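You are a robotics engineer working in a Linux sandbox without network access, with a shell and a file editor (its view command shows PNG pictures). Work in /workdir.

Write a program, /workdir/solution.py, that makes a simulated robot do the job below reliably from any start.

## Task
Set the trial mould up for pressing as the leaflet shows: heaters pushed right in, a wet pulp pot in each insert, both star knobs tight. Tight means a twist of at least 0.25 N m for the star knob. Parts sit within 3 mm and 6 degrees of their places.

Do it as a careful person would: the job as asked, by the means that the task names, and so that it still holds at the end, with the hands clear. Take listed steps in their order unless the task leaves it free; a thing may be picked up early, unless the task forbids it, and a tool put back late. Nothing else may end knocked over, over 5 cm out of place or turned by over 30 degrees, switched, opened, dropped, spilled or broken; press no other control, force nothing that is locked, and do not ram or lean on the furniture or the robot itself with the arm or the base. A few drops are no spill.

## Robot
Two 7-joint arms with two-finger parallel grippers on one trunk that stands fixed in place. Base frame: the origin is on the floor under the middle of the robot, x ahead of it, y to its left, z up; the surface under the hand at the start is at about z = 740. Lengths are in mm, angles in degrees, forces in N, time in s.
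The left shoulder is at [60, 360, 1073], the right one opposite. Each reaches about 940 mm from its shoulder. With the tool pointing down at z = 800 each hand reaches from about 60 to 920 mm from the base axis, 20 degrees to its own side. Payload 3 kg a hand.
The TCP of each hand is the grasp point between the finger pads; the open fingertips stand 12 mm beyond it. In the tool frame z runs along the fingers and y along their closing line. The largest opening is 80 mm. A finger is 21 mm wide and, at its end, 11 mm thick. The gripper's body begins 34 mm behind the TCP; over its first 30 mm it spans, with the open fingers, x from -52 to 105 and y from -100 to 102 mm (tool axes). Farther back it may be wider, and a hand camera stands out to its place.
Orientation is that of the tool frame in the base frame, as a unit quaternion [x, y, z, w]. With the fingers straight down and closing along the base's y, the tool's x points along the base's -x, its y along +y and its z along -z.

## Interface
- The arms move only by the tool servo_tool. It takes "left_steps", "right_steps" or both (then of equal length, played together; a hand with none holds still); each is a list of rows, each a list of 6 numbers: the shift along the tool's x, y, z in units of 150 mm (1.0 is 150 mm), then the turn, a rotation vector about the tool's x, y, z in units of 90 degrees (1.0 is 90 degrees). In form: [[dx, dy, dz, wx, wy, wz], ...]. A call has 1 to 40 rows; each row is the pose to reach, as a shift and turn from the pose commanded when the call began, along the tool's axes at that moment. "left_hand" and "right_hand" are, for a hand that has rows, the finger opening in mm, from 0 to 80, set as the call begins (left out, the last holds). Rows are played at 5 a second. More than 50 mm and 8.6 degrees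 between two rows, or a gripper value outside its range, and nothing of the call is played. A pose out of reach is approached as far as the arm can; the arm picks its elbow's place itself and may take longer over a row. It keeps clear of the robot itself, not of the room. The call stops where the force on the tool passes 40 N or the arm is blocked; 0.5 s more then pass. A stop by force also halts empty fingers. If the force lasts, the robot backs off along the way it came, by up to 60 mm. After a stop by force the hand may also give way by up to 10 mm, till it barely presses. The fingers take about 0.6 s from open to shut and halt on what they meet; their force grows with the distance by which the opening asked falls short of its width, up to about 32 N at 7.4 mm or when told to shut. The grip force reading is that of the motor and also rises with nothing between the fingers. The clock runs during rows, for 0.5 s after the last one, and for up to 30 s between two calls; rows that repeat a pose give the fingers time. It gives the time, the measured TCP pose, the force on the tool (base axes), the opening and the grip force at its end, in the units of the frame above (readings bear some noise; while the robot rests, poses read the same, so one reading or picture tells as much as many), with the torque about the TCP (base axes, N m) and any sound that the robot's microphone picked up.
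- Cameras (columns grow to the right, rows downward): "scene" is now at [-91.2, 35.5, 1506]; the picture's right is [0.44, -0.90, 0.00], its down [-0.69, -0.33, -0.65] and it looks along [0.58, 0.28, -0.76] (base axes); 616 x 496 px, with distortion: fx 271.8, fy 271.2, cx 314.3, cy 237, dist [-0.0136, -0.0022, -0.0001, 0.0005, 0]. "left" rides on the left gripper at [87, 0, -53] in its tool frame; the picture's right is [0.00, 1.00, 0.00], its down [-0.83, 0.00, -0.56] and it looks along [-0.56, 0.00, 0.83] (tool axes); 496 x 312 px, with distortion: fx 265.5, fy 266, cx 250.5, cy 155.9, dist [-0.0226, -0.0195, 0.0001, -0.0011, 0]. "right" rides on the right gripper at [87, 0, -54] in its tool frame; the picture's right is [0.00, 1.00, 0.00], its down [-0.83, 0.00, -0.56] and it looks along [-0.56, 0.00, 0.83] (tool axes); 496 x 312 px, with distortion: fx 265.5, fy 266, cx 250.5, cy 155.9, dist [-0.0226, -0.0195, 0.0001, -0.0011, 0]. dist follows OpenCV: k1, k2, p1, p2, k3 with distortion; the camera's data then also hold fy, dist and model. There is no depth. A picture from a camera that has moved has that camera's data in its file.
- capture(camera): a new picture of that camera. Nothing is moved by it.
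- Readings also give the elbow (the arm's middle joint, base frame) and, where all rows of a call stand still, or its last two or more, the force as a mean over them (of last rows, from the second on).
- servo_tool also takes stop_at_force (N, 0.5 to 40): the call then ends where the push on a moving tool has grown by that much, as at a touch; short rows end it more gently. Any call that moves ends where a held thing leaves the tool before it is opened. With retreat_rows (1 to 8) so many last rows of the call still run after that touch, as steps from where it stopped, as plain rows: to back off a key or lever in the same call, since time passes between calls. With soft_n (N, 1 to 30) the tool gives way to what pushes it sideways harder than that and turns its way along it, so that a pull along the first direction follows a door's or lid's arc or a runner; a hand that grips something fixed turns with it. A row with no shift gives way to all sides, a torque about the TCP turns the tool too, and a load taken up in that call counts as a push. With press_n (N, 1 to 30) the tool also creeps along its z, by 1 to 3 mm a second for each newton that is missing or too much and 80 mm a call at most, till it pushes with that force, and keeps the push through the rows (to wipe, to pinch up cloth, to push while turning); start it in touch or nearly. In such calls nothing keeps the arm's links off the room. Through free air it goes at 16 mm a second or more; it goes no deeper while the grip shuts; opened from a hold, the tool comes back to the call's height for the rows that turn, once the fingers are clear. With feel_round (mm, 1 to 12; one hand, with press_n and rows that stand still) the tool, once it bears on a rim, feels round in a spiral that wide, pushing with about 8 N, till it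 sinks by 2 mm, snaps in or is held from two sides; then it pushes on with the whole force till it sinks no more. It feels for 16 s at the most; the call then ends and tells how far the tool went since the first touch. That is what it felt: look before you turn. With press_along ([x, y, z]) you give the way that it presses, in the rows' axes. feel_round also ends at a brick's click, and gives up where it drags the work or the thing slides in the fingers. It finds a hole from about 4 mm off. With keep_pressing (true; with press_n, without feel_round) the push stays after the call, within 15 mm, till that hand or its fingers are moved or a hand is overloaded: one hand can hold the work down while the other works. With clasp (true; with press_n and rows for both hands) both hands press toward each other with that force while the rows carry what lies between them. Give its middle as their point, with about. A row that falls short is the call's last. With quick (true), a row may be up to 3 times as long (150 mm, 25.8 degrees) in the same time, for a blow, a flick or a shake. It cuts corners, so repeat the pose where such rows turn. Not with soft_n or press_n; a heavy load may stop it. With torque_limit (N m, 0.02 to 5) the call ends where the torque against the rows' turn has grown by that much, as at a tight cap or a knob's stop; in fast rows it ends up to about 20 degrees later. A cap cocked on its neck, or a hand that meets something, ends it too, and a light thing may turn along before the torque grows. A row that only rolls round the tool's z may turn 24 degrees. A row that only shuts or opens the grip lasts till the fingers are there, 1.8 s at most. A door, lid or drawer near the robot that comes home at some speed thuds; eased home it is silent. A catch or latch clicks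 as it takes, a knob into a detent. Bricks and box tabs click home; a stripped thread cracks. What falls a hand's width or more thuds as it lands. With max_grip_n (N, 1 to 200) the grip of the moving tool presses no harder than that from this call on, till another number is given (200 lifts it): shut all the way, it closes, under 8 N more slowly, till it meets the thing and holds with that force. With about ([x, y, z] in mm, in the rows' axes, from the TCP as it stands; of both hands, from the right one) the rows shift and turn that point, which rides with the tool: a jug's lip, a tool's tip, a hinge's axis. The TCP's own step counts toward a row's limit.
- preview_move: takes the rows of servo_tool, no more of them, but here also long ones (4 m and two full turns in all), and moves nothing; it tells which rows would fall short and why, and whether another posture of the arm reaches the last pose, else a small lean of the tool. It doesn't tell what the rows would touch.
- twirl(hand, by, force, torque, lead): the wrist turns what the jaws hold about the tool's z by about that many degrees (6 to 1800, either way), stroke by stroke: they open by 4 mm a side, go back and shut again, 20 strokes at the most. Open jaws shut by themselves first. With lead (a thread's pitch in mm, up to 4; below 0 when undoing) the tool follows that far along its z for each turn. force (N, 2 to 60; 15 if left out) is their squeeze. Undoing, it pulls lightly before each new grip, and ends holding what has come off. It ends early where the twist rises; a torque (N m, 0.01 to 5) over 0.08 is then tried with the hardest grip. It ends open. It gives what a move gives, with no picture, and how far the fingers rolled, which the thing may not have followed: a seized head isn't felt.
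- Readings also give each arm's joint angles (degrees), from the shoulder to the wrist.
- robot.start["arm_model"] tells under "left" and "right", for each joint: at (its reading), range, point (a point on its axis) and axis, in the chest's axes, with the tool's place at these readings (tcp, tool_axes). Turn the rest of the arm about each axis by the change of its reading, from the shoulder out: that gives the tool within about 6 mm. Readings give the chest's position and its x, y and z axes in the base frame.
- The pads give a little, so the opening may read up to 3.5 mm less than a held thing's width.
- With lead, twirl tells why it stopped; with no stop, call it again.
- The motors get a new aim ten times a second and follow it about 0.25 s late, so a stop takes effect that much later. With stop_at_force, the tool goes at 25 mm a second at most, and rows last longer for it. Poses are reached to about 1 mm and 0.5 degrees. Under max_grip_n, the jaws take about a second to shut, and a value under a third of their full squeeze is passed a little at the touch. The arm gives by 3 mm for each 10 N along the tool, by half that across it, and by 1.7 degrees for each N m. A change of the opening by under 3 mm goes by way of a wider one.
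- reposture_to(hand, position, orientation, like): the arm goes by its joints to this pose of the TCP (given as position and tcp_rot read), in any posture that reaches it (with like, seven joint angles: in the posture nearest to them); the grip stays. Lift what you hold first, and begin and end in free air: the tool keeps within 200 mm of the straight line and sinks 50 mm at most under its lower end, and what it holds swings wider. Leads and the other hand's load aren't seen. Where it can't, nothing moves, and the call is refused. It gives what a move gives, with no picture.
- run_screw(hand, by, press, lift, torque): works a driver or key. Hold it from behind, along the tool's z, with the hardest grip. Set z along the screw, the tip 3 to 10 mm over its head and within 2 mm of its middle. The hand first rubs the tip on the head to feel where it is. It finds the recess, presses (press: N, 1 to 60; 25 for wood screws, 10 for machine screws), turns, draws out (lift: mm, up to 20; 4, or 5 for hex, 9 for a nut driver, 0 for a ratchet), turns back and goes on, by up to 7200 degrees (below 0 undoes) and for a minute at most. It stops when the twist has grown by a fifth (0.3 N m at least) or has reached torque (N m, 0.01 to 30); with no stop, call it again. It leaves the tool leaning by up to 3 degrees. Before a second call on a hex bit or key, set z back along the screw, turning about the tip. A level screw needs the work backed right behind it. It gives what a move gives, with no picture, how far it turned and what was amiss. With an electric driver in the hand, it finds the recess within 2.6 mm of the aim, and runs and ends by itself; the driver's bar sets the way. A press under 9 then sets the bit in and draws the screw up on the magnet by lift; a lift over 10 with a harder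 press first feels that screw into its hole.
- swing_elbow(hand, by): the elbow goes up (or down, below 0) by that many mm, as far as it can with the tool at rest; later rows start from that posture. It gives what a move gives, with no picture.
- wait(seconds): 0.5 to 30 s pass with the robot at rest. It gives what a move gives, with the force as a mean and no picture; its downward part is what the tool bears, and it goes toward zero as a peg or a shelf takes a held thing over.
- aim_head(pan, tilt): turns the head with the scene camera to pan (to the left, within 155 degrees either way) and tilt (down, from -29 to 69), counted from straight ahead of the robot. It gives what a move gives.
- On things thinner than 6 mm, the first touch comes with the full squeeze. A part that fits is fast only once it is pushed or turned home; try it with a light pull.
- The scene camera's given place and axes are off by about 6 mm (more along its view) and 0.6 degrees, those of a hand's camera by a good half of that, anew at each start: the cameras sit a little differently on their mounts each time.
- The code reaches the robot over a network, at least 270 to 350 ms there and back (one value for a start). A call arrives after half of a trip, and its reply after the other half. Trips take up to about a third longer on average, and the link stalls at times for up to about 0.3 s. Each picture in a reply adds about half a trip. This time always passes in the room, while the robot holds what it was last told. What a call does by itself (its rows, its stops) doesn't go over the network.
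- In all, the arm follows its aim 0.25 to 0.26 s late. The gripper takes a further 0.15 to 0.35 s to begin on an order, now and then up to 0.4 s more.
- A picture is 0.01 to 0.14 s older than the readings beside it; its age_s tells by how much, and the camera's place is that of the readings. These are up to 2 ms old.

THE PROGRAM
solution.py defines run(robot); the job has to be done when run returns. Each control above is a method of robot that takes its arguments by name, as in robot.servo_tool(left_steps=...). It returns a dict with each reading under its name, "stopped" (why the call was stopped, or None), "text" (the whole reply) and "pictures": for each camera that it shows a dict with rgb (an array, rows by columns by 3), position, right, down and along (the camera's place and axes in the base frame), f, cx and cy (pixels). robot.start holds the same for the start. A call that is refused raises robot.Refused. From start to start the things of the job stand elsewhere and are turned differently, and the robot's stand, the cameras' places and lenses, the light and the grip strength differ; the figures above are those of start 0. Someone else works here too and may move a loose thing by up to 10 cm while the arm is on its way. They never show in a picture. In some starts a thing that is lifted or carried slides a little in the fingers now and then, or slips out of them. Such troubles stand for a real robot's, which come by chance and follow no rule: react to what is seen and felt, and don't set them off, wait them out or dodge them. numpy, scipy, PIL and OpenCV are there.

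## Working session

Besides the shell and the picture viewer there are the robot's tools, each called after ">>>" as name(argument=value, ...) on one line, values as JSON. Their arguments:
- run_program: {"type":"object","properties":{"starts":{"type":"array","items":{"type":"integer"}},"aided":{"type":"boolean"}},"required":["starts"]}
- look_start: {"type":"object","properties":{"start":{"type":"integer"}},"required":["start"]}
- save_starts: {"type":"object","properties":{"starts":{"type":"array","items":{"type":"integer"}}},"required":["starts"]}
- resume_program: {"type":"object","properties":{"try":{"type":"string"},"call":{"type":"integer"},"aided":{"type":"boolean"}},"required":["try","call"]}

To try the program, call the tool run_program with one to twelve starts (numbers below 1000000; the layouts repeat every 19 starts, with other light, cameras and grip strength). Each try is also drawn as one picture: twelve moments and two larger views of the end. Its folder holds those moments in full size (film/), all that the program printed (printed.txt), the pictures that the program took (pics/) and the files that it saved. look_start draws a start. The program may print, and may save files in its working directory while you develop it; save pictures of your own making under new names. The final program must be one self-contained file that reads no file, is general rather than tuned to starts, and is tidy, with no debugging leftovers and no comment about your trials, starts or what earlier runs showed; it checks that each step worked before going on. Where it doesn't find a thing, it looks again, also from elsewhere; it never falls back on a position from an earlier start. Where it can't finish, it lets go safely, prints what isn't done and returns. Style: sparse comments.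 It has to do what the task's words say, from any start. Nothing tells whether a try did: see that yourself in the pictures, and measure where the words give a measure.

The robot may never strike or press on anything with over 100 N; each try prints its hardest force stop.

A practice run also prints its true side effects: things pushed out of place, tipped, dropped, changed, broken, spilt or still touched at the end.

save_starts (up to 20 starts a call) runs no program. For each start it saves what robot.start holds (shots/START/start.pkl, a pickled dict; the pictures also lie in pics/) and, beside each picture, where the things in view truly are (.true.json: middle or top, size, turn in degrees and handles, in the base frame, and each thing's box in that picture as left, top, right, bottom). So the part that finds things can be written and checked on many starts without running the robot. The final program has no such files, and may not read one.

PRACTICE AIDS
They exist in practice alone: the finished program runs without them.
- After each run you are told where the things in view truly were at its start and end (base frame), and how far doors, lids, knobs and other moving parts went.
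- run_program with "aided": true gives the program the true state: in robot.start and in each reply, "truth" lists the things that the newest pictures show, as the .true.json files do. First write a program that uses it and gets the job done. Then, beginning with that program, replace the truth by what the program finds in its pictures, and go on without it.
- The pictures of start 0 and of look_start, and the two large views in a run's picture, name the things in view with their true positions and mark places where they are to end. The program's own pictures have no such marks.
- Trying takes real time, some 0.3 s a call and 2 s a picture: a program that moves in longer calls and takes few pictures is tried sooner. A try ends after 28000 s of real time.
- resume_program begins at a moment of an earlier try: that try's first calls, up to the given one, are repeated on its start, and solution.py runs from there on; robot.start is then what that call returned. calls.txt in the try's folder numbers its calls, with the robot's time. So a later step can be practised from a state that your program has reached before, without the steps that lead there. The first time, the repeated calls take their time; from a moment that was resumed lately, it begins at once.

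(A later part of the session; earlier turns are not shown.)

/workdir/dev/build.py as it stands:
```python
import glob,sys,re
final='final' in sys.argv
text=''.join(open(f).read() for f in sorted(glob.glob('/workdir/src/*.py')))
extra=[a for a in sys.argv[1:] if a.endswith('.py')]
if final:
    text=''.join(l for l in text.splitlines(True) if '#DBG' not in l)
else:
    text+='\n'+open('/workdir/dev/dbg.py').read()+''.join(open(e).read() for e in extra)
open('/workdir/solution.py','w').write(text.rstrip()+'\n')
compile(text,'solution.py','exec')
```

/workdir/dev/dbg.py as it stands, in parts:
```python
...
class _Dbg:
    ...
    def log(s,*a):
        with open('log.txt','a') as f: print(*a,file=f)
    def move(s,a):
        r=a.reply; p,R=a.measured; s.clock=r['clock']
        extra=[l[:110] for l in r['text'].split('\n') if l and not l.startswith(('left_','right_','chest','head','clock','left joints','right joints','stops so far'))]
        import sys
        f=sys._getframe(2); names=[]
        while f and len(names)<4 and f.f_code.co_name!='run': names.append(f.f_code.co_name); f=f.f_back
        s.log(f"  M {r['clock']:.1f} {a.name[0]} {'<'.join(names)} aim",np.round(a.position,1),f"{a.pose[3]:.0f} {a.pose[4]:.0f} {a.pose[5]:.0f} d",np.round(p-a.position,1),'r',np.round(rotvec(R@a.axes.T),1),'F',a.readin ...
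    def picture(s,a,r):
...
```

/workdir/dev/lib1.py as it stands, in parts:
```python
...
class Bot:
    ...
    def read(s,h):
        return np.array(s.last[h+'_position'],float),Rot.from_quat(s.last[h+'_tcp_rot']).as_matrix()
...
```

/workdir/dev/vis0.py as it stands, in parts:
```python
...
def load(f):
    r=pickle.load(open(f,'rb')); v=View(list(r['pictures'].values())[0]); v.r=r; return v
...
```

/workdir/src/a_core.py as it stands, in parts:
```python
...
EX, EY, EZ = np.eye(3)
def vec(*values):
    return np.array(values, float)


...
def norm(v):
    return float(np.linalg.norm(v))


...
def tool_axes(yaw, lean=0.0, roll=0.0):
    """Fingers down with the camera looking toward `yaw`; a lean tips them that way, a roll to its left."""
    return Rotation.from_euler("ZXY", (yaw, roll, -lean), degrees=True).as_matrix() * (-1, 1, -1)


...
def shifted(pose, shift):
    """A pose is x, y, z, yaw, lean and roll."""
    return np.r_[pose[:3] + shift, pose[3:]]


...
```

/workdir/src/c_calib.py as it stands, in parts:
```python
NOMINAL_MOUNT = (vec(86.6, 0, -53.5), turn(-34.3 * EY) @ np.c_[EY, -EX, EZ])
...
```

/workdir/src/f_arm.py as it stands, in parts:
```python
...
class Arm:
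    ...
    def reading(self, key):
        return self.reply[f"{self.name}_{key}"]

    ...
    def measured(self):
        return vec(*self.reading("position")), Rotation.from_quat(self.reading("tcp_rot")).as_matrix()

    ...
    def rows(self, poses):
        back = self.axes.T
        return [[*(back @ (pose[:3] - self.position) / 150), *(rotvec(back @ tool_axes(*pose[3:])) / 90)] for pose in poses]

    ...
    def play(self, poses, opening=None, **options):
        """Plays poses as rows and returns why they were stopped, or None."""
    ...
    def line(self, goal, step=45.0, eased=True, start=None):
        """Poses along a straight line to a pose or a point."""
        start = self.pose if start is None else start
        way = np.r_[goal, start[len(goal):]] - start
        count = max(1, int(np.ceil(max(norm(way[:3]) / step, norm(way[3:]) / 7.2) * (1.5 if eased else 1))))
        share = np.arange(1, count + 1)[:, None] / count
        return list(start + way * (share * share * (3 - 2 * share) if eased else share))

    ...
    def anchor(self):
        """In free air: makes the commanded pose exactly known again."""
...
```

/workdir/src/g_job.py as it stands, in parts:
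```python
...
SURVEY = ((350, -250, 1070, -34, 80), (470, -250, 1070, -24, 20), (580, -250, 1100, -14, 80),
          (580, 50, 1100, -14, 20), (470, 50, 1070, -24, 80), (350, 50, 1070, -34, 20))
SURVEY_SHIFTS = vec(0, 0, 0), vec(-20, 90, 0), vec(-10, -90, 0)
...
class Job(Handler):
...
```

```bash
cd /workdir && cat > dev/lgl.py <<'E'
import sys,re
L=open(f'/workdir/runs/{sys.argv[1]}/log.txt').read().split('\n')[int(sys.argv[2])-1:int(sys.argv[3])]
x=len(sys.argv)>4
for l in L:
    if 'survey<' not in l and not re.match(r'  P v\d+$',l) and not l.startswith(('leaflet','calib')) and (x or 'anchor<' not in l and not l.startswith(('base fit','plates'))):
        l=l.replace('play<','').replace('move<','').replace('<complete','').replace("stopped in row","row").replace("the force on the tool changed by as much as was asked; the commanded pose now li","TOUCH")
        if not x: l=re.sub(r' r \[.*?\]','',l); l=re.sub(r' T \[.*?\]','',l); l=re.sub(r' J \[.*?\]','',l); l=re.sub(r'(<\w+)(<\w+)+',r'\1',l); l=re.sub(r'(\d)\.0\b',r'\1',l)
        l=re.sub(r'\((left|right) hand\)','',l); l=re.sub(r'\s+',' ',l).replace('[ ','[').replace(' ]',']').replace(', ',' ').replace(' aim','')
        print(l[:330 if x else 160])
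E
python3 dev/lgl.py 024_start32 767 783; echo ...; python3 dev/lgl.py 024_start32 811 830;  echo ...; python3 dev/lgl.py 024_start32 859 1000
```

```text
STEP 10 sleeve (0 -110 792)
grasp left sleeve [632.11 -65.16 770. -90. -0. 0.] 0 2
 M 1117.9 l travel<pick [632.1 -65.2 818.] -90 0 0 d [0.4 0.5 -1.] F [0.1 0.4 0] w 45.3 0.2 
 P v149 sleeve [633 -64 758] y-179 t0
sight sleeve [632.74 -62.59 740.] [0.64 2.58 0.] 0.96 [0. 0. 0.]
grasp left sleeve [632.74 -62.59 770. -90. -0. 0.] 0 3
 M 1120.2 l glide<pick [632.7 -62.6 808.4] -90 0 0 d [0.7 1.9 -1.3] F [0.2 -0.1 1.5] w 45.3 0 
 M 1122.8 l touch<pick [632.7 -62.6 770.] -90 0 0 d [0.6 -0.1 1.3] F [-0.3 0.9 0] w 45.3 0 
 M 1125 l grip<pick [632.7 -62.6 770.] -90 0 0 d [0.6 -0. 1.2] F [0 0.6 -0.7] w 24.1 32 
 P v150 sleeve [633 -64 758] y-179 t0
 M 1129.2 l travel<present [504.8 40.8 900.] -90 0 0 d [-2. 1.1 -1.5] F [0.1 -0.6 -0.1] w 0 25.1 
SETBACK the sleeve slipped from the fingers
 M 1130.2 l travel<park [392. 650. 980.] -0 0 0 d [110.8 -608.2 -81.5] F [-0.5 -0.7 1.6] w 0 25 ['row 1 : the held thing left the tool; the commanded pose is no
SETBACK the left arm stopped: row 1 : the held thing left the tool; the commanded pose is now the measured one
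 M 1137.3 l travel<park [392. 650. 980.] -0 0 0 d [-2.1 0.6 -0.9] F [0.7 1.2 0.2] w 0 24.5 
...
STEP 10 sleeve (0 -110 792)
 M 1173.2 r travel<park [400. -500. 980.] -0 0 0 d [0.3 1.7 -1.2] F [-0.6 -1.1 -0.5] w 20.4 0 
 M 1179.9 l travel<view_base [504.4 74.9 915.] -90 0 0 d [-1.1 0.3 -0.3] F [0.2 0 -1] w 79.8 0 
 P v163 heater [477 86 764] y-90 t90 insert [505 86 800] y143 t0 lp pot [505 86 810] y-122 t0 sleeve [505 40 810] y-155 t0
misplaced sleeve []
grasp left sleeve [607.03 -4.97 770. -180. -0. 0.] 0 4
 M 1185.2 l travel<pick [607. -5. 818.] -180 0 0 d [1. 0.1 -0.6] F [-0.1 0.5 -0.1] w 44.5 0.2 
 P v164 sleeve [607 -5 758] y21 t0
sight sleeve [608.21 -4.57 740.] [1.18 0.4 0.] 0.91 [0. 0. 0.]
grasp left sleeve [608.21 -4.57 770. -180. -0. 0.] 0 4
 M 1187.4 l glide<pick [608.2 -4.6 808.4] -180 0 0 d [0.3 0.4 -1.3] F [-0.5 -0.2 0.6] w 44.5 0 
 M 1190 l touch<pick [608.2 -4.6 770.] -180 0 0 d [-0.5 0.5 -0.4] F [1.3 -0.6 -0.1] w 44.5 0.1 
 M 1192.3 l grip<pick [608.2 -4.6 770.] -180 0 0 d [-0.7 0.3 -0.3] F [-0.3 -0.6 -0.2] w 23.8 32.4 
 P v165 sleeve [607 -4 758] y21 t0
 M 1195 l travel<present [504.4 39.6 900.] -90 0 0 d [84.3 -35.2 -76.7] F [-0.4 -0.1 0.7] w 0 20.2 ['row 7 : the held thing left the tool; the commanded pose is
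SETBACK the sleeve slipped from the fingers
 M 1196.5 l glide<rise [588.7 4.4 873.3] -163 -0 0 d [1.3 0.7 -0.1] F [0.3 0.2 -0.1] w 0 20.2 
 M 1204.1 l travel<park [392. 650. 980.] -0 0 0 d [-0.4 2.3 -1.] F [-0.4 -0.2 0.1] w 0 20.4 
...
STEP 10 sleeve (0 -110 792)
 M 1240.9 r travel<park [400. -500. 980.] -0 0 0 d [-0.1 -21.1 -0.9] F [-1 -0.4 0] w 19.8 0 
 M 1248.2 l travel<view_base [504.5 75. 915.] -90 0 0 d [0.2 -27.5 1.2] F [0.2 0.4 0.1] w 79.8 0.1 
 P v178 heater [477 86 764] y-90 t90 insert [505 86 800] y143 t0 lp pot [505 86 810] y-122 t0 sleeve [505 40 810] y-155 t0
misplaced sleeve [array([-0.13 0.9  0.])]
 M 1250.2 l travel<view_base [504.4 75.1 915.] -90 0 0 d [0.5 -27.5 1.] F [0 -0.1 -0.5] w 79.8 0 
 P v179 heater [477 86 764] y-90 t90 insert [505 86 800] y143 t0 lp pot [505 86 810] y-122 t0 sleeve [505 40 810] y-155 t0
misplaced sleeve [array([0.09 0.78 0.])]
STEP 11 sleeve (0 110 792)
grasp left sleeve [608.72 -6.75 770. -180. -0. 0.] 0 4
 M 1255.5 l travel<pick [608.7 -6.8 818.] -180 0 0 d [1.5 -26.7 -1.3] F [0.5 -0.5 0.1] w 44.8 0.1 
 P v180 sleeve [608 -9 758] y20 t0
sight sleeve [611.11 -9.52 740.] [2.39 -2.77 0.] 0.94 [0. 0. 0.]
grasp left sleeve [611.11 -9.52 770. -180. -0. 0.] 0 7
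 M 1257.9 l glide<pick [611.1 -9.5 808.4] -180 0 0 d [2.1 -27. -0.1] F [0 -0.4 0.2] w 44.8 0.1 
 M 1260.3 l touch<pick [611.1 -9.5 770.] -180 0 0 d [2.6 -28.1 19.8] F [-0.8 -1 -0.7] w 44.8 0 ['row 7 : TOUCH']
SETBACK grasp failed
 M 1261.8 l glide<pick [611.1 -9.5 818.] -180 0 0 d [0.3 -26.8 -1.9] F [0.2 -0.2 0] w 44.8 0.1 
grasp right sleeve [611.11 -9.52 770. 110. -0. 0.] 0 4
 M 1269.3 l travel<park [416.3 576.7 910.5] -20 0 0 d [0.2 -0.9 -0.7] F [0.5 0.1 -0.7] w 44.8 0 
 M 1270.9 l travel<park [392. 650. 980.] -0 0 0 d [1. -1.6 1.4] F [-0.2 -0.4 0.4] w 44.8 0 
 M 1276.8 r travel<pick [611.1 -9.5 818.] 110 0 0 d [1.6 -22.2 -4.1] F [0 0.5 -1.1] w 44.7 0 
 P v181 sleeve [609 -9 758] y20 t0
sight sleeve [608.54 -10.68 740.] [-2.57 -1.17 0.] 0.95 [0. 0. 0.]
grasp right sleeve [608.54 -10.68 770. 110. -0. 0.] 0 4
 M 1279 r glide<pick [608.5 -10.7 808.4] 110 0 0 d [2.4 -21. -3.8] F [0.3 0 -0.4] w 44.7 0.2 
 M 1281.7 r touch<pick [608.5 -10.7 770.] 110 0 0 d [0.9 -22.6 -4.8] F [-0.3 -0.5 -0.8] w 44.7 0 
 M 1283.8 r grip<pick [608.5 -10.7 770.] 110 0 0 d [0.9 -22.7 -4.7] F [-0.1 -0.1 -0.7] w 0 25.1 
 M 1285.7 r set_fingers<grip [608.5 -10.7 770.] 110 0 0 d [0.9 -22.7 -4.7] F [0 0.3 -0.7] w 45.1 0.1 
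SETBACK grasp failed
 M 1287.3 r glide<pick [608.5 -10.7 818.] 110 0 0 d [2.1 -21.4 -3.7] F [-0.4 0.4 0.5] w 45.1 0 
grasp right sleeve [608.54 -10.68 770. 140. -0. 0.] 0 2
 M 1290 r travel<pick [608.5 -10.7 818.] 140 0 0 d [-0. -22.8 -3.5] F [-1 -0.2 0.1] w 45.1 0 
 P v182 sleeve [606 -9 758] y14 t0
sight sleeve [605.45 -10. 740.] [-3.09 0.68 0.] 0.96 [0. 0. 0.]
grasp right sleeve [605.45 -10. 770. 140. -0. 0.] 0 5
 M 1292.3 r glide<pick [605.4 -10. 808.4] 140 0 0 d [1.4 -22.2 -4.4] F [-0.2 0.2 0] w 45.1 0.1 
 M 1294.5 r touch<pick [605.4 -10. 770.] 140 0 0 d [1.5 -22.4 18.4] F [0.4 0 2.1] w 45.1 0.1 ['row 6 : the force on the tool changed by as much as was asked; th
SETBACK grasp failed
 M 1295.9 r glide<pick [605.4 -10. 818.] 140 0 0 d [0.4 -22.6 -0.3] F [0.1 -0.2 0.1] w 45.1 0 
grasp right sleeve [605.45 -10. 770. 110. -0. 0.] 0 41
 M 1299.8 r travel<pick [605.4 -10. 818.] 110 0 0 d [0.7 -0.3 0.] F [-0.1 -0.8 -0.8] w 45.1 0.1 
 P v183 sleeve [606 -9 758] y14 t0
sight sleeve [606.85 -9.22 740.] [1.41 0.78 0.] 0.97 [0. 0. 0.]
grasp right sleeve [606.85 -9.22 770. 110. -0. 0.] 0 42
 M 1302.1 r glide<pick [606.9 -9.2 808.4] 110 0 0 d [-2.7 -0.5 0.2] F [-0.6 -0.1 0] w 45.1 0 
 M 1304.8 r touch<pick [606.9 -9.2 770.] 110 0 0 d [-0.4 0.2 -0.3] F [0.4 -0.3 0.5] w 45.1 0.1 
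 M 1307.3 r grip<pick [606.9 -9.2 770.] 110 0 0 d [-0.3 0.1 -0.2] F [0.3 0.2 0.9] w 23.9 31.9 
 P v184 sleeve [606 -9 758] y14 t0
 M 1313.6 r travel<present [504.2 260.3 900.] 90 0 0 d [0.3 -0.6 -0.6] F [0.2 -0.7 0.1] w 23.9 31.3 
 P v185 sleeve [504 261 887] y-6 t0
 M 1315.3 r glide<present [504.5 260.2 885.9] 90 0 0 d [-0.1 -0.4 -0.8] F [-0.5 0.2 0] w 23.9 32.3 
 M 1320 r touch<fit_upright [504.5 260.2 814.9] 90 0 0 d [-0.3 -0.5 7.5] F [0.5 -0.7 -0.8] w 23.9 31.8 ['row 19 : the force on the tool changed by as much as wa
 M 1321.9 r set_fingers<release [504.5 260.2 822.4] 90 0 0 d [0.7 0.4 -1.] F [0.2 0.2 -0.1] w 45.3 0 
 M 1323.5 r glide<rise [504.5 260.2 890.] 90 0 0 d [0.9 0.9 -0.6] F [0.6 -1.1 0.8] w 45.3 0.1 
 M 1327.6 r travel<view_base [504.5 225.1 915.] 90 0 0 d [1.1 -0.5 -0.2] F [-0.2 0.4 0.7] w 79.9 0.2 
 P v186 insert [505 213 800] y178 t0 heater [477 214 764] y-90 t90 lp pot [505 213 810] y138 t0 sleeve [505 260 810] y-6 t0
misplaced sleeve [array([1.16 -0.53 0.])]
STEP 12 punch plate (0 0 838)
grasp left punch plate [644.96 512.72 776.13 -75.97 0.36 -18.17] 0 41
 M 1335.3 r travel<park [400. -500. 980.] -0 0 0 d [-0.8 -1.6 -1.] F [0 0.4 -0.7] w 79.9 0.2 
 M 1339.4 l travel<pick [666. 518.4 842.6] -76 0 -18 d [1.2 -1. 2.9] F [1.1 -0.1 0.5] w 61.7 0 
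 P v187 plate [647 513 760] y-76 t0
sight punch plate [647.2 513.17 776.78] [2.24 0.44 -1.35] 0.94 [-76. -0.13 0.32]
grasp left punch plate [647.2 513.17 774.78 -76. 0. -18.] 0 41
 M 1341.8 l glide<pick [664. 517.4 828.] -76 0 -18 d [-1.6 -2.1 3.1] F [0.4 -0.5 -0.7] w 61.7 0 
 M 1345.3 l touch<pick [647.2 513.2 774.8] -76 0 -18 d [-0.5 -2.3 0.5] F [0.1 0.9 -0.3] w 61.7 0.1 
 M 1347.4 l grip<pick [647.2 513.2 774.8] -76 0 -18 d [-0.4 -2.4 0.8] F [0.1 -0.2 -0.3] w 47.8 31.6 
 P v188 plate [646 513 760] y-76 t1
 M 1354.3 l travel<present [504.8 148.4 900.] -90 0 0 d [-1.4 -0.2 1.] F [0.3 -0.1 -3.9] w 47.8 31.9 
 M 1355.8 l glide<present [504.8 148.4 872.4] -90 0 0 d [-2.9 -2.2 0.6] F [-0.1 -0.3 -4.9] w 47.8 32.2 
 M 1358.4 l touch<fit_upright [504.8 148.4 829.4] -90 0 0 d [-1.8 -2.4 15.9] F [-3.7 2 -2.1] w 47.8 32 ['row 9 : TOUCH']
 M 1360.1 l fit_upright<advance [504.8 148.4 845.3] -90 0 0 d [-3.2 -0.9 0.4] F [-6.5 1.7 5.5] w 47.8 32.2 
 M 1361.6 l touch<fit_upright [501.6 147.5 829.4] -90 0 -0 d [0. 0.4 16.] F [-4.9 1.4 -1.7] w 47.8 32.6 ['row 3 : TOUCH']
 M 1371.8 l fit_upright<advance [501.6 147.5 845.4] -90 0 -0 d [0.7 1. -1.5] F [0.7 -0.2 -4.5] w 47.8 31.5 ['the left tool went since the first touch: [0.2 0.8 
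 M 1373.2 l touch<fit_upright [502.3 148.5 829.4] -90 -0 -2 d [0.2 -0.1 14.1] F [-0.3 0.5 -2] w 47.8 31.6 ['row 3 : TOUCH']
 M 1378.1 l fit_upright<advance [502.3 148.5 843.5] -90 -0 -2 d [-1.1 0.8 -0.6] F [1.1 0.5 -3.6] w 47.8 31.7 ['the left tool went since the first touch: [0.1 0 
 M 1379.6 l touch<fit_upright [501.2 149.3 829.4] -90 -0 -3 d [0. 0.1 13.] F [1.5 -0.3 -2.4] w 47.8 31.9 ['row 3 : TOUCH']
SETBACK the punch plate doesn't go home
 M 1381.1 l glide<rise [501.2 149.3 892.4] -90 -0 -3 d [2.4 -1.7 1.1] F [1 0 -4.1] w 47.8 32.2 
set down punch plate [648. 128. 777.44 -90.16 0. 0.] [648. 129.54 779.] -90.1564918726163 0
 M 1385.5 l travel<set_down [648. 128. 795.4] -90 0 0 d [-2.1 0.7 -0.9] F [0.1 0.8 -5.1] w 47.8 32.1 
 M 1388.1 l touch<set_down [648. 128. 771.4] -90 0 0 d [-0.1 0.4 5.9] F [0.3 -1.1 -3.6] w 47.8 31.9 ['row 9 : TOUCH']
 M 1389.8 l set_fingers<release [648. 128. 777.3] -90 0 0 d [-0.5 0.2 0.1] F [-0.5 0.7 0.3] w 62.3 0 
 M 1391.2 l glide<rise [648. 128. 825.4] -90 0 0 d [-1.1 -1.4 1.3] F [-0.3 -1.2 0.2] w 62.3 0.1 
 M 1398.2 l travel<park [392. 650. 980.] -0 0 0 d [-0.7 -1.3 -1.5] F [0.1 0.6 -0.7] w 62.3 0 
 P v191 sleeve [505 260 810] y-6 t0
 P v200 cradle [365 -39 752] y-73 t0
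BENCH [503.4 149.32 0.] 0.1 [('r knob' [519 -411 740] 0 0 0) ('r knob' [701 -147 740] 0 0 0) (' plate' [624 130 766] -90 0 67)]
STEP 12 punch plate (0 0 838)
 M 1437.9 r travel<park [400. -500. 980.] -0 0 0 d [0.6 -0.5 -1.3] F [-0.1 0 -0.2] w 19.7 0.2 
 M 1443 l travel<view_base [503.3 184.3 915.] -90 0 0 d [-1.7 0.8 -1.5] F [-0.5 0 0.3] w 79.7 0 
 P v201 heater [477 150 764] y-90 t90 insert [506 214 800] y177 t0 lp pot [506 150 810] y-101 t0 heater [477 214 764] y-90 t90 insert [505 150 800] y-124 t0 lp 
misplaced punch plate []
 M 1447.7 l travel<right_plate [607.9 129.6 874.] -0 0 0 d [0.3 -0.3 0.5] F [-0.1 0.6 0.8] w 79.7 0 
 P v202 plate [644 130 758] y-90 t65
sight punch plate [625.29 129.78 765.78] [0.97 0.26 -0.05] 0.94 [-90.13 -0.03 66.65]
 M 1450 l right_plate<pick [608.9 129.8 834.] -0 0 0 d [0.8 0.5 -0.1] F [0.6 0.1 0.9] w 0.1 24.7 
 M 1452.6 l touch<right_plate [608.9 129.8 794.] -0 0 0 d [-1.3 -0. -0.2] F [0.8 0 -0.2] w 0.1 25.2 
 M 1457.2 l right_plate<pick [671.1 129.7 793.8] -0 0 0 d [0.9 -1.2 7.6] F [-2.6 -0.5 9.7] w 0.1 25 
 M 1458.6 l glide<rise [671.1 129.7 843.8] -0 0 0 d [0.2 -0.8 -0.5] F [-0.6 0.1 0.3] w 0.1 24.1 
grasp left punch plate [668.27 99.68 772.5 -90.13 -0. 0.] 0 67
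 M 1463.5 l travel<pick [668.3 99.7 842.5] -90 0 0 d [-0.5 -1.9 -0.3] F [0.5 -0.2 0.5] w 62.2 0.1 
 P v203 plate [672 130 758] y-90 t65
```

```bash
cd /workdir && grep -n "robot's body\|joint 4\|blocked\|at its end" runs/02[34]_*/log.txt | sed 's/ T \[[^]]*\]//; s/ F \[[^]]*\]//' | cut -c1-330 | head -30; grep -h "out of reach" -r runs/024_start35/calls.txt | head -3; head -c 600 runs/024_start35/calls.txt
```

```text
runs/023_start31/log.txt:356:  M 556.9 l play<move<travel<park aim [417.5 620.8 863.5] 88 0 d [ 13.6 -15.    1.9] r [-0.1 -0.1 45.9] w 0.1 31.2 ['left hand out of reach, approached as far as the arm can: row 22 (row 22: joint 7 at its end (1 is at the shou']
runs/023_start31/log.txt:357:  M 558.0 l play<move<travel<park aim [392. 650. 980.] 0 0 d [  39.1  -43.7 -116.2] r [ -0.1   0.  133.9] w 0.1 30.6 ['left hand out of reach, approached as far as the arm can: row 1 (row 1: joint 7 at its end (1 is at the should']
runs/023_start31/log.txt:361:  M 561.8 l play<move<travel<park aim [392. 650. 980.] 0 0 d [ 38.9 -44.2 -66.3] r [ -0.3   0.1 133.5] w 0.1 31.0 ['left hand out of reach, approached as far as the arm can: row 2 (row 2: joint 2, 7 at its end (1 is at the sho']
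runs/023_start31/log.txt:364:  M 564.3 l play<move<travel<park aim [392. 650. 980.] 0 0 d [ 38.9 -45.2 -65.5] r [ -0.3   0.  133. ] w 0.1 30.8 ['left hand out of reach, approached as far as the arm can: row 2 (row 2: joint 2, 7 at its end (1 is at the sho']
runs/023_start31/log.txt:367:  M 566.6 l play<move<travel<park aim [392. 650. 980.] 0 0 d [ 39.2 -45.6 -65.4] r [ -0.1   0.  133. ] w 0.1 31.4 ['left hand out of reach, approached as far as the arm can: row 2 (row 2: joint 2, 7 at its end (1 is at the sho']
runs/024_start32/log.txt:404:  M 581.6 l survey<advance<persist aim [ 631.1  740.  1027.1] 0 -14 0 d [  0.8 -29.3  -0.7] r [-0.   0.1 -0.3] w 20.5 0.1 ['left hand out of reach, approached as far as the arm can: row 9 (row 9: joint 1 at its end (1 is at the should']
runs/024_start32/log.txt:406:  M 581.6 r survey<advance<persist aim [ 631.1  140.  1027.1] 0 -14 0 d [ -3.7 -26.   -1.1] r [-0.2 -0.1  0. ] w 20.1 0.0 ['left hand out of reach, approached as far as the arm can: row 9 (row 9: joint 1 at its end (1 is at the should']
runs/024_start32/log.txt:843:  M 1218.3 l survey<advance<persist aim [ 631.1  740.  1027.1] 0 -14 0 d [ -2.3 -27.1   1.1] r [-0.1  0.1  0. ] w 20.7 0.0 ['left hand out of reach, approached as far as the arm can: row 9 (row 9: joint 1 at its end (1 is at the should', 'right hand out of reach, approached as far as the arm can: row
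runs/024_start32/log.txt:845:  M 1218.3 r survey<advance<persist aim [ 631.1  140.  1027.1] 0 -14 0 d [  1.2 -18.5  -4.3] r [-0.1  0.1  0. ] w 20.6 0.0 ['left hand out of reach, approached as far as the arm can: row 9 (row 9: joint 1 at its end (1 is at the should', 'right hand out of reach, approached as far as the arm can: row
runs/024_start32/log.txt:1198:  M 1806.5 l survey<advance<persist aim [ 631.1  740.  1027.1] 0 -14 0 d [  2.2 -30.2   1.5] r [-0.1 -0.1  0. ] w 20.6 0.1 ['left hand out of reach, approached as far as the arm can: row 9 (row 9: joint 1 at its end (1 is at the should', 'right hand out of reach, approached as far as the arm can: ro
runs/024_start32/log.txt:1200:  M 1806.5 r survey<advance<persist aim [ 631.1  140.  1027.1] 0 -14 0 d [  1.4 -21.6   0.6] r [ 0.2 -0.1 -0.1] w 20.6 0.1 ['left hand out of reach, approached as far as the arm can: row 9 (row 9: joint 1 at its end (1 is at the should', 'right hand out of reach, approached as far as the arm can: ro
runs/024_start35/log.txt:177:  M 264.4 l play<move<glide<pick aim [336.1 440.9 808.4] -90 0 0 d [-0.5 -2.2  9.1] r [ 0.2  0.  -0. ] w 71.8 0.1 ["left hand out of reach, approached as far as the arm can: row 2 (row 2: the arm would meet the robot's body; s"]
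runs/024_start35/log.txt:178:  M 265.4 l play<touch<pick<fetch aim [336.1 440.9 770. ] -90 0 0 d [-1.  -2.4 44.6] r [0.2 0.  0.1] w 71.8 0.1 ["left hand out of reach, approached as far as the arm can: row 1 (row 1: the arm would meet the robot's body; s"]
runs/024_start35/log.txt:187:  M 272.0 l play<move<glide<pick aim [336.3 441.6 808.4] -120 0 0 d [ 0.5 -1.1  3.6] r [ 0.1 -0.1  0. ] w 71.8 0.0 ["left hand out of reach, approached as far as the arm can: row 2 (row 2: the arm would meet the robot's body; s"]
runs/024_start35/log.txt:188:  M 273.0 l play<touch<pick<fetch aim [336.3 441.6 770. ] -120 0 0 d [ 0.6 -1.  42. ] r [ 0.1 -0.1 -0.1] w 71.8 0.0 ["left hand out of reach, approached as far as the arm can: row 1 (row 1: the arm would meet the robot's body; s"]
runs/024_start35/log.txt:196:  M 279.6 l play<move<glide<pick aim [335.7 441.5 808.4] -60 0 0 d [-0.1  0.9  6.8] r [0.2 0.  0.1] w 71.8 0.0 ["left hand out of reach, approached as far as the arm can: row 2 (row 2: the arm would meet the robot's body; s"]
runs/024_start35/log.txt:197:  M 280.7 l play<touch<pick<fetch aim [335.7 441.5 770. ] -60 0 0 d [-0.4  1.6 43.3] r [0.2 0.1 0.1] w 71.8 0.1 ["left hand out of reach, approached as far as the arm can: row 1 (row 1: the arm would meet the robot's body; s"]
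runs/024_start35/log.txt:205:  M 286.6 l play<move<glide<pick aim [334.9 441.2 808.4] -30 0 0 d [ 1.2 -1.6  5.5] r [-0.3 -0.2 -0.1] w 71.8 0.0 ["left hand out of reach, approached as far as the arm can: row 2 (row 2: the arm would meet the robot's body; s"]
runs/024_start35/log.txt:206:  M 287.6 l play<touch<pick<fetch aim [334.9 441.2 770. ] -30 0 0 d [ 1.2 -1.5 43.9] r [-0.3 -0.2 -0.1] w 71.8 0.1 ["left hand out of reach, approached as far as the arm can: row 1 (row 1: the arm would meet the robot's body; s"]
runs/024_start35/log.txt:211:  M 292.0 l play<move<travel<pick aim [334.9 441.2 818. ] -150 0 0 d [-0.5  0.8 -0.9] r [-0.1 -0.3 91.8] w 71.8 0.1 ["stopped in row 7 (left hand): the arm was blocked (arm near the robot's body); the commanded pose is now the m"]
runs/024_start35/log.txt:212:SETBACK the left arm stopped: stopped in row 7 (left hand): the arm was blocked (arm near the robot's body); the commanded pose is now the measured one
runs/024_start35/log.txt:347:  M 511.8 l play<move<travel<present aim [504.5 213.9 900. ] -90 0 0 d [-167.6  226.1  -96.8] r [  0.1  -0.3 -60.1] w 51.4 40.1 ['left hand out of reach, approached as far as the arm can: row 3 (row 3: joint 4 at its end (1 is at the should']
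1 0.9 s reposture_to
2 1.9 s reposture_to
3 5.3 s servo_tool
4 5.7 s capture
5 6.2 s capture
6 8.6 s servo_tool
7 8.9 s capture
8 9.5 s capture
9 11.9 s servo_tool
10 12.2 s capture
11 12.8 s capture
12 16.2 s servo_tool
13 16.5 s capture
14 17.1 s capture
15 19.5 s servo_tool
16 19.8 s capture
17 20.4 s capture
18 22.8 s servo_tool
19 23.1 s capture
20 23.7 s capture
21 47.5 s servo_tool
22 50.8 s servo_tool
23 51.1 s capture
24 53.6 s servo_tool
25 56.2 s servo_tool
26 58.0 s servo_tool
27 58.3 s capture
28 63.4 s servo_tool
29 63.7 s capture
30 66.4 s servo_tool
31 68.8 s servo_tool
32 72.0
```

```bash
cd /workdir && cat > dev/ex18.py <<'E'

def run(robot):
    pickle.dump({k:v for k,v in robot.start.items() if k!='pictures'},open('start.pkl','wb'))
    print(robot.start['arm_model'])
    job=Job(robot); a=job.arms[0]
    a.anchor()
    for goal in [(336,440,900,-90),(336,440,770,-90),(336,440,770,0),(300,360,755,0),(270,360,755,0),(300,560,755,0),(631,740,1027,0)]:
        r=robot.preview_move(left_steps=a.rows([vec(*goal,0,0)]))
        print(goal,r['text'][:600]); 
    print(r.keys())
E
python3 dev/build.py dev/ex18.py
```

```text
(no output)
```

>>> run_program(starts=[35])

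```text
start 35: the program ran to its end; ended at 3 s after 8 calls; force stops 0; side effects: none; picture: runs/025_start35/film.png
truly, at the start (base frame, mm): cartridge heater middle [399.0, -58.0, 764.0], turned -103.0 degrees; cavity insert middle [336.0, 330.0, 760.0], turned -113.0 degrees; wet pulp pot middle [463.0, 352.0, 756.0], turned -136.0 degrees; cartridge heater middle [385.0, -115.0, 764.0], turned -103.0 degrees; cavity insert middle [337.0, 440.0, 760.0], turned 22.0 degrees; wet pulp pot middle [476.0, 438.0, 756.0], turned -64.0 degrees; cartridge heater middle [372.0, -171.0, 764.0], turned -103.0 degrees; cavity insert middle [476.0, 523.0, 760.0], turned 83.0 degrees; wet pulp pot middle [486.0, 650.0, 756.0], turned 76.0 degrees; heat sensor middle [438.0, -366.0, 759.0], turned -95.0 degrees; punch plate middle [618.0, 127.0, 760.0], turned -88.0 degrees; stop sleeve middle [676.0, -185.0, 758.0], turned 128.0 degrees; stop sleeve middle [555.0, -195.0, 758.0], turned -107.0 degrees; star knob middle [470.0, -309.0, 749.0], turned 104.0 degrees; star knob middle [616.0, -124.0, 749.0], turned -140.0 degrees; mould base middle [505.0, 150.0, 794.0], turned -90.0 degrees
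truly, at the end (base frame, mm): cartridge heater middle [399.0, -58.0, 764.0], turned -103.0 degrees; cavity insert middle [336.0, 330.0, 760.0], turned -113.0 degrees; wet pulp pot middle [463.0, 352.0, 756.0], turned -136.0 degrees; cartridge heater middle [385.0, -115.0, 764.0], turned -103.0 degrees; cavity insert middle [337.0, 440.0, 760.0], turned 22.0 degrees; wet pulp pot middle [476.0, 438.0, 756.0], turned -64.0 degrees; cartridge heater middle [372.0, -171.0, 764.0], turned -103.0 degrees; cavity insert middle [476.0, 523.0, 760.0], turned 83.0 degrees; wet pulp pot middle [486.0, 650.0, 756.0], turned 76.0 degrees; heat sensor middle [438.0, -366.0, 759.0], turned -95.0 degrees; punch plate middle [618.0, 127.0, 760.0], turned -88.0 degrees; stop sleeve middle [676.0, -185.0, 758.0], turned 128.0 degrees; stop sleeve middle [555.0, -195.0, 758.0], turned -107.0 degrees; star knob middle [470.0, -309.0, 749.0], turned 104.0 degrees; star knob middle [616.0, -124.0, 749.0], turned -140.0 degrees; mould base middle [505.0, 150.0, 794.0], turned -90.0 degrees
{'left': {'at': [31.5, -1.91, 4.39, 127.15, 0.19, 54.76, 35.8], 'range': [[-164.0, 164.0], [-99.0, 99.0], [-164.0, 164.0], [6.0, 174.0], [-164.0, 164.0], [-33.0, 179.0], [-209.0, 119.0]], 'point': [[60.0, 360.0, 0.0], [60.0, 360.0, 0.0], [51.0, 365.5, 315.8], [117.8, 317.2, 318.6], [410.7, 105.8, 164.4], [410.7, 105.8, 164.4], [482.1, 54.3, 57.4]], 'axis': [[0.0, 0.0, -1.0], [0.5225, 0.8526, 0.0], [0.0285, -0.0174, -0.9994], [0.5861, 0.8102, 0.0026], [-0.6626, 0.4775, 0.577], [0.5846, 0.8113, -0.0001], [0.0001, 0.0, 1.0]], 'slides': [False, False, False, False, False, False, False], 'tcp': [482.1, 54.3, -42.6], 'tool_axes': [[-1.0, -0.0004, 0.0001], [-0.0004, 1.0, 0.0], [-0.0001, 0.0, -1.0]]}, 'right':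 {'at': [0.87, -26.39, 4.8, 144.65, 2.42, 61.68, 4.0], 'range': [[-164.0, 164.0], [-99.0, 99.0], [-164.0, 164.0], [6.0, 174.0], [-164.0, 164.0], [-33.0, 179.0], [-209.0, 119.0]], 'point': [[60.0, -360.0, 0.0], [60.0, -360.0, 0.0], [-80.4, -362.1, 283.1], [-6.9, -354.1, 319.6], [369.1, -324.2, 210.0], [369.1, -324.2, 210.0], [456.8, -318.0, 103.0]], 'axis': [[0.0, 0.0, 1.0], [-0.0152, 0.9999, 0.0], [-0.4444, -0.0068, 0.8958], [-0.0901, 0.9952, -0.0372], [0.8782, 0.0618, -0.4743], [-0.0701, 0.9975, 0.0], [0.0, 0.0, -1.0]], 'slides': [False, False, False, False, False, False, False], 'tcp': [456.8, -318.0, 3.0], 'tool_axes': [[-1.0, -0.0003, 0.0], [-0.0003, 1.0, 0.0], [0.0, 0.0, -1.0]]}}
(336, 440, 900, -90) every row is in reach
(336, 440, 770, -90) every row is in reach
(336, 440, 770, 0) every row is in reach
(300, 360, 755, 0) every row is in reach
(270, 360, 755, 0) every row is in reach
(300, 560, 755, 0) every row is in reach
(631, 740, 1027, 0) every row is in reach
dict_keys(['stopped', 'text', 'every row is in reach', 'pictures'])
```

```bash
cd /workdir && python3 - <<'E'
s=open('dev/dbg.py').read()
s=s.replace("'w',a.width,a.reading('gripper_force'),extra or '')","'w',a.width,a.reading('gripper_force'),'J',np.round(a.reading('joint angles')).astype(int).tolist(),extra or '')")
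open('dev/dbg.py','w').write(s)
E
cat > dev/ex19.py <<'E'

def run(robot):
    job=Job(robot)
    def go(a,*g):
        try: a.play(a.line(vec(*g),26,False))
        except Exception as e: print(e)
        print(a.name[0],g,np.round(a.measured[0]-g[:3]),np.round(a.reading('joint angles')).astype(int).tolist(),np.round(a.reading('elbow')), a.reply['text'][:150] if 'out of reach' in a.reply['text'] else '')
    for a in job.arms: a.anchor()
    l,r=job.arms
    go(r,400,-500,980,0,0,0)
    for k in range(2):
      for shift in SURVEY_SHIFTS:
        for x, y, z, lean, opening in SURVEY:
            right = np.r_[vec(x, y, z) + shift - tool_axes(0, lean) @ NOMINAL_MOUNT[0], 0, lean, 0]
            go(l,*shifted(right,600*EY).round().tolist())
        go(l,392,650,980,0,0,0)
      go(l,500,150,950,-90,0,0); go(l,336,440,900,-90,0,0);  go(l,500,150,950,-90,0,0); go(l,630,-60,950,-90,0,0); go(l,300,20,950,0,0,0); go(l,392,650,980,0,0,0)
E
python3 dev/build.py dev/ex19.py
```

```text
(no output)
```

>>> run_program(starts=[35], aided=true)

```text
start 35: the program ran to its end; ended at 154 s after 57 calls; force stops 0; side effects: none; picture: runs/026_start35/film.png
truly, at the start (base frame, mm): cartridge heater middle [399.0, -58.0, 764.0], turned -103.0 degrees; cavity insert middle [336.0, 330.0, 760.0], turned -113.0 degrees; wet pulp pot middle [463.0, 352.0, 756.0], turned -136.0 degrees; cartridge heater middle [385.0, -115.0, 764.0], turned -103.0 degrees; cavity insert middle [337.0, 440.0, 760.0], turned 22.0 degrees; wet pulp pot middle [476.0, 438.0, 756.0], turned -64.0 degrees; cartridge heater middle [372.0, -171.0, 764.0], turned -103.0 degrees; cavity insert middle [476.0, 523.0, 760.0], turned 83.0 degrees; wet pulp pot middle [486.0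, 650.0, 756.0], turned 76.0 degrees; heat sensor middle [438.0, -366.0, 759.0], turned -95.0 degrees; punch plate middle [618.0, 127.0, 760.0], turned -88.0 degrees; stop sleeve middle [676.0, -185.0, 758.0], turned 128.0 degrees; stop sleeve middle [555.0, -195.0, 758.0], turned -107.0 degrees; star knob middle [470.0, -309.0, 749.0], turned 104.0 degrees; star knob middle [616.0, -124.0, 749.0], turned -140.0 degrees; mould base middle [505.0, 150.0, 794.0], turned -90.0 degrees
truly, at the end (base frame, mm): cartridge heater middle [399.0, -58.0, 764.0], turned -103.0 degrees; cavity insert middle [336.0, 330.0, 760.0], turned -113.0 degrees; wet pulp pot middle [463.0, 352.0, 756.0], turned -136.0 degrees; cartridge heater middle [385.0, -115.0, 764.0], turned -103.0 degrees; cavity insert middle [337.0, 440.0, 760.0], turned 22.0 degrees; wet pulp pot middle [476.0, 438.0, 756.0], turned -64.0 degrees; cartridge heater middle [372.0, -171.0, 764.0], turned -103.0 degrees; cavity insert middle [476.0, 523.0, 760.0], turned 83.0 degrees; wet pulp pot middle [486.0, 650.0, 756.0], turned 76.0 degrees; heat sensor middle [438.0, -366.0, 759.0], turned -95.0 degrees; punch plate middle [618.0, 127.0, 760.0], turned -88.0 degrees; stop sleeve middle [676.0, -185.0, 758.0], turned 128.0 degrees; stop sleeve middle [555.0, -195.0, 758.0], turned -107.0 degrees; star knob middle [470.0, -309.0, 749.0], turned 104.0 degrees; star knob middle [616.0, -124.0, 749.0], turned -140.0 degrees; white sensor block middle [395.0, -260.0, 749.0], turned -90.0 degrees
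, 82, 19] [ 241.  470. 1319.] 
l (651.0, 650.0, 1027.0, 0.0, -14.0, 0.0) [2. 1. 0.] [118, -42, -126, 79, -35, 90, -7] [ 238.  548. 1272.] 
l (527.0, 650.0, 986.0, 0.0, -24.0, 0.0) [1. 1. 2.] [104, -29, -124, 104, -31, 85, -9] [ 172.  530. 1326.] 
l (392.0, 650.0, 977.0, 0.0, -34.0, 0.0) [-1.  1. -0.] [90, -10, -121, 124, -25, 82, -19] [ 129.  462. 1378.] 
l (392, 650, 980, 0, 0, 0) [ 0.  1. -1.] [90, 16, -131, 145, 17, 47, -54] [ 123.  325. 1393.] 
l (372.0, 440.0, 977.0, 0.0, -34.0, 0.0) [ 2. -0.  2.] [100, 27, -112, 143, 13, 82, -28] [ 115.  230. 1367.] 
l (507.0, 440.0, 986.0, 0.0, -24.0, 0.0) [2. 0. 1.] [65, 16, -77, 124, 10, 77, -19] [ 178.  297. 1370.] 
l (631.0, 440.0, 1027.0, 0.0, -14.0, 0.0) [-1. -0.  0.] [47, 29, -64, 102, 22, 80, -24] [ 242.  274. 1329.] 
l (631.0, 740.0, 1027.0, 0.0, -14.0, 0.0) [ 2. -1.  2.] [2, 48, -55, 70, 28, 89, -48] [ 332.  415. 1248.] 
l (507.0, 740.0, 986.0, 0.0, -24.0, 0.0) [2. 1. 0.] [15, 41, -64, 97, 19, 81, -54] [ 306.  372. 1286.] 
l (372.0, 740.0, 977.0, 0.0, -34.0, 0.0) [-1. -1.  1.] [26, 35, -75, 118, 7, 75, -57] [ 270.  346. 1320.] 
l (392, 650, 980, 0, 0, 0) [0. 0. 1.] [74, 25, -115, 144, 30, 51, -63] [ 158.  286. 1373.] 
l (382.0, 260.0, 977.0, 0.0, -34.0, 0.0) [-1. -2.  0.] [109, 47, -102, 138, 37, 97, -22] [  64.  128. 1304.] 
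l (517.0, 260.0, 986.0, 0.0, -24.0, 0.0) [ 1. -2.  1.] [87, 44, -88, 118, 40, 92, -21] [ 152.  141. 1294.] 
l (641.0, 260.0, 1027.0, 0.0, -14.0, 0.0) [-2. -0.  1.] [69, 48, -79, 96, 43, 91, -19] [ 226.  161. 1275.] 
l (641.0, 560.0, 1027.0, 0.0, -14.0, 0.0) [ 0. -1. -1.] [37, 49, -76, 91, 38, 89, -43] [ 310.  271. 1265.] 
l (517.0, 560.0, 986.0, 0.0, -24.0, 0.0) [2. 1. 3.] [51, 47, -85, 114, 32, 85, -49] [ 271.  226. 1280.] 
l (382.0, 560.0, 977.0, 0.0, -34.0, 0.0) [ 1. -1.  0.] [65, 48, -96, 134, 24, 84, -56] [ 232.  186. 1289.] 
l (392, 650, 980, 0, 0, 0) [-1.  0. -0.] [64, 36, -107, 143, 42, 58, -72] [ 205.  240. 1340.] 
l (500, 150, 950, -90, 0, 0) [ 0. -1. -1.] [113, 40, -91, 134, 50, 58, -99] [  55.  139. 1314.] 
l (336, 440, 900, -90, 0, 0) [ 0. -0. -0.] [119, 41, -121, 172, 52, 46, -141] [  33.  171. 1341.] 
l (500, 150, 950, -90, 0, 0) [0. 1. 1.] [114, 40, -91, 134, 50, 58, -99] [  54.  139. 1316.] 
l (630, -60, 950, -90, 0, 0) [-1.  0.  0.] [80, 56, -64, 83, 51, 74, -79] [ 183.   95. 1220.] 
l (300, 20, 950, 0, 0, 0) [ 1. -1.  1.] [154, 60, -101, 146, 64, 72, 10] [-148.  170. 1242.] 
l (392, 650, 980, 0, 0, 0) [1. 1. 2.] [82, 19, -123, 144, 21, 48, -57] [ 135.  310. 1387.]
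```

```bash
cd /workdir && head -c 2600 runs/026_start35/printed.txt; cat > tmp/kin.py <<'E'
import pickle,numpy as np
from scipy.spatial.transform import Rotation as Ro
from scipy.optimize import least_squares
np.set_printoptions(precision=1,suppress=True)
M=pickle.load(open('/workdir/runs/025_start35/start.pkl','rb'))['arm_model']
def fk(q,h='left',links=False):
    m=M[h]; R=np.eye(3); t=np.zeros(3); P=[]
    for a,p,ax,v in zip(m['at'],m['point'],m['axis'],q):
        p=np.array(p); r=Ro.from_rotvec(np.array(ax)/np.linalg.norm(ax)*np.radians(v-a)).as_matrix()
        P.append(R@p+t+[0,0,1073]); t=R@(p-r@p)+t; R=R@r
    out=R@np.array(m['tcp'])+t+[0,0,1073], R@np.array(m['tool_axes']).T
    return (*out,P) if links else out
def ik(p,R,like,q0,h='left'):
    def f(q):
        a,B=fk(q,h); return np.r_[(a-p)*10,Ro.from_matrix(B@R.T).as_rotvec(degrees=True)*30,(q-like)*0.1]
    return least_squares(f,like).x
if __name__=='__main__':
  for q in [[90,16,-131,145,17,47,-54],[113,40,-91,134,50,58,-99],[47,29,-64,102,22,80,-24],[60,12,-35,134,8,58,-65],[45,8,-20,134,3,58,-65],[70,20,-45,134,16,58,-75],[55,35,-25,100,16,58,-75]]:
    q=np.array(q,float); p,R=fk(q); b=np.degrees(np.arctan2(p[1]-360,p[0]-60)); yaw=np.degrees(np.arctan2(-R[1,0],-R[0,0]))
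    like=np.array([-b,q[1]*np.cos(np.radians(q[2])),0,q[3],0,q[5],yaw-b]); q2=ik(p,R,like,q)
    d=np.array([fk(q+(q2-q)*s)[0]-p for s in np.linspace(0,1,21)])
    print(q,q2,'dev',np.abs(d[:,:2]).max(),d[:,2].min())
E
python3 tmp/kin.py
```

```text
r (400, -500, 980, 0, 0, 0) [-2.  0.  1.] [-11, -25, -12, 158, -7, 46, -17] [   2. -368. 1392.] 
l (392.0, 350.0, 977.0, 0.0, -34.0, 0.0) [ 0. -1.  1.] [15, -8, -14, 141, 0, 81, 2] [  97.  369. 1395.] 
l (527.0, 350.0, 986.0, 0.0, -24.0, 0.0) [2. 1. 2.] [14, 7, -13, 121, 2, 77, 0] [ 176.  344. 1377.] 
l (651.0, 350.0, 1027.0, 0.0, -14.0, 0.0) [ 0. -0.  0.] [12, 19, -13, 98, 4, 78, -2] [ 233.  339. 1349.] 
l (651.0, 650.0, 1027.0, 0.0, -14.0, 0.0) [-1.  2. -0.] [-8, 32, -23, 81, 5, 82, -30] [ 283.  425. 1300.] 
l (527.0, 650.0, 986.0, 0.0, -24.0, 0.0) [-1.  1.  1.] [-5, 19, -26, 106, -4, 77, -30] [ 230.  411. 1344.] 
l (392.0, 650.0, 977.0, 0.0, -34.0, 0.0) [-0. -1. -1.] [-5, 6, -29, 125, -16, 78, -28] [ 160.  410. 1380.] 
l (392, 650, 980, 0, 0, 0) [1. 0. 1.] [-8, -13, -33, 145, -10, 46, -34] [  51.  406. 1395.] 
l (372.0, 440.0, 977.0, 0.0, -34.0, 0.0) [ 0. -1.  1.] [4, -11, -15, 143, -8, 81, -6] [  82.  377. 1398.] 
l (507.0, 440.0, 986.0, 0.0, -24.0, 0.0) [ 0. -1.  2.] [5, 4, -14, 124, -3, 76, -8] [ 164.  371. 1384.] 
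l (631.0, 440.0, 1027.0, 0.0, -14.0, 0.0) [1. 2. 1.] [4, 16, -13, 102, 1, 76, -9] [ 224.  367. 1356.] 
l (631.0, 740.0, 1027.0, 0.0, -14.0, 0.0) [-1.  1.  0.] [-18, 37, -19, 72, 3, 85, -36] [ 289.  464. 1277.] 
l (507.0, 740.0, 986.0, 0.0, -24.0, 0.0) [-0. -1. -1.] [-14, 25, -25, 99, -5, 78, -38] [ 247.  442. 1330.] 
l (372.0, 740.0, 977.0, 0.0, -34.0, 0.0) [ 0.  2. -0.] [-14, 13, -30, 118, -17, 77, -37] [ 187.  433. 1366.] 
l (392, 650, 980, 0, 0, 0) [ 1. -2.  2.] [-12, -12, -29, 145, -8, 46, -35] [  54.  399. 1399.] 
l (382.0, 260.0, 977.0, 0.0, -34.0, 0.0) [1. 1. 2.] [9, -8, 4, 141, 8, 81, 9] [  94.  347. 1396.] 
l (517.0, 260.0, 986.0, 0.0, -24.0, 0.0) [-0.  0.  1.] [8, 6, 3, 121, 4, 76, 9] [ 171.  340. 1377.] 
l (641.0, 260.0, 1027.0, 0.0, -14.0, 0.0) [0. 0. 0.] [7, 18, 2, 99, 2, 77, 8] [ 233.  336. 1352.] 
l (641.0, 560.0, 1027.0, 0.0, -14.0, 0.0) [ 1.  2. -1.] [-11, 22, -8, 93, -1, 79, -19] [ 251.  409. 1336.] 
l (517.0, 560.0, 986.0, 0.0, -24.0, 0.0) [ 1.  2. -0.] [-11, 10, -10, 116, -7, 76, -18] [ 192.  400. 1368.] 
l (382.0, 560.0, 977.0, 0.0, -34.0, 0.0) [-0. -2.  0.] [-12, -3, -13, 135, -14, 79, -18] [ 117.  390. 1392.] 
l (392, 650, 980, 0, 0, 0) [ 0. -0. -2.] [-18, -12, -23, 146, -7, 45, -36] [  60.  394. 1398.] 
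l (500, 150, 950, -90, 0, 0) [-1.  1.  2.] [21, 0, 4, 138, 0, 42, -65] [ 134.  326. 1388.] 
l (336, 440, 900, -90, 0, 0) [-0. -0. -0.] [17, -34, -46, 174, -40, 39, -80] [ -45.  454. 1367.] 
l (500, 150, 950, -90, 0, 0) [ 2. -0. -2.] [56, 0, -30, 138, 0, 42, -65] [ 133.  323. 1388.] 
l (630, -60, 950, -90, 0, 0) [-0[  90.   16. -131.  145.   17.   47.  -54.] [-41.1 -10.7  -0.1 145.5   0.5  45.3 -41.6] dev 24.855864086337874 -88.0296447735268
[113.  40. -91. 134.  50.  58. -99.] [ 25.1   0.1  -0.1 137.7   0.7  41.5 -64.6] dev 41.54454818282983 -111.82653540902879
[ 47.  29. -64. 102.  22.  80. -24.] [ -7.5  15.   -0.1 102.8  -1.9  76.3  -7. ] dev 8.183811272382513 -39.42509164278454
[ 60.  12. -35. 134.   8.  58. -65.] [ 25.    9.8  -0.1 134.1   0.2  57.5 -59. ] dev 2.0404145404514793 -4.253349654765543
[ 45.   8. -20. 134.   3.  58. -65.] [ 25.1   7.5  -0.1 134.   -0.1  57.9 -62.6] dev 0.37811602835984104 -0.9251322627469563
[ 70.  20. -45. 134.  16.  58. -75.] [ 24.5  14.   -0.2 134.4  -0.2  56.2 -62.6] dev 6.915834516459313 -11.368866596297266
[ 55.  35. -25. 100.  16.  58. -75.] [ 33.3  32.2  -0.2 100.4  -0.4  56.5 -64.8] dev 2.4053077741604056 -7.359673112403698
```

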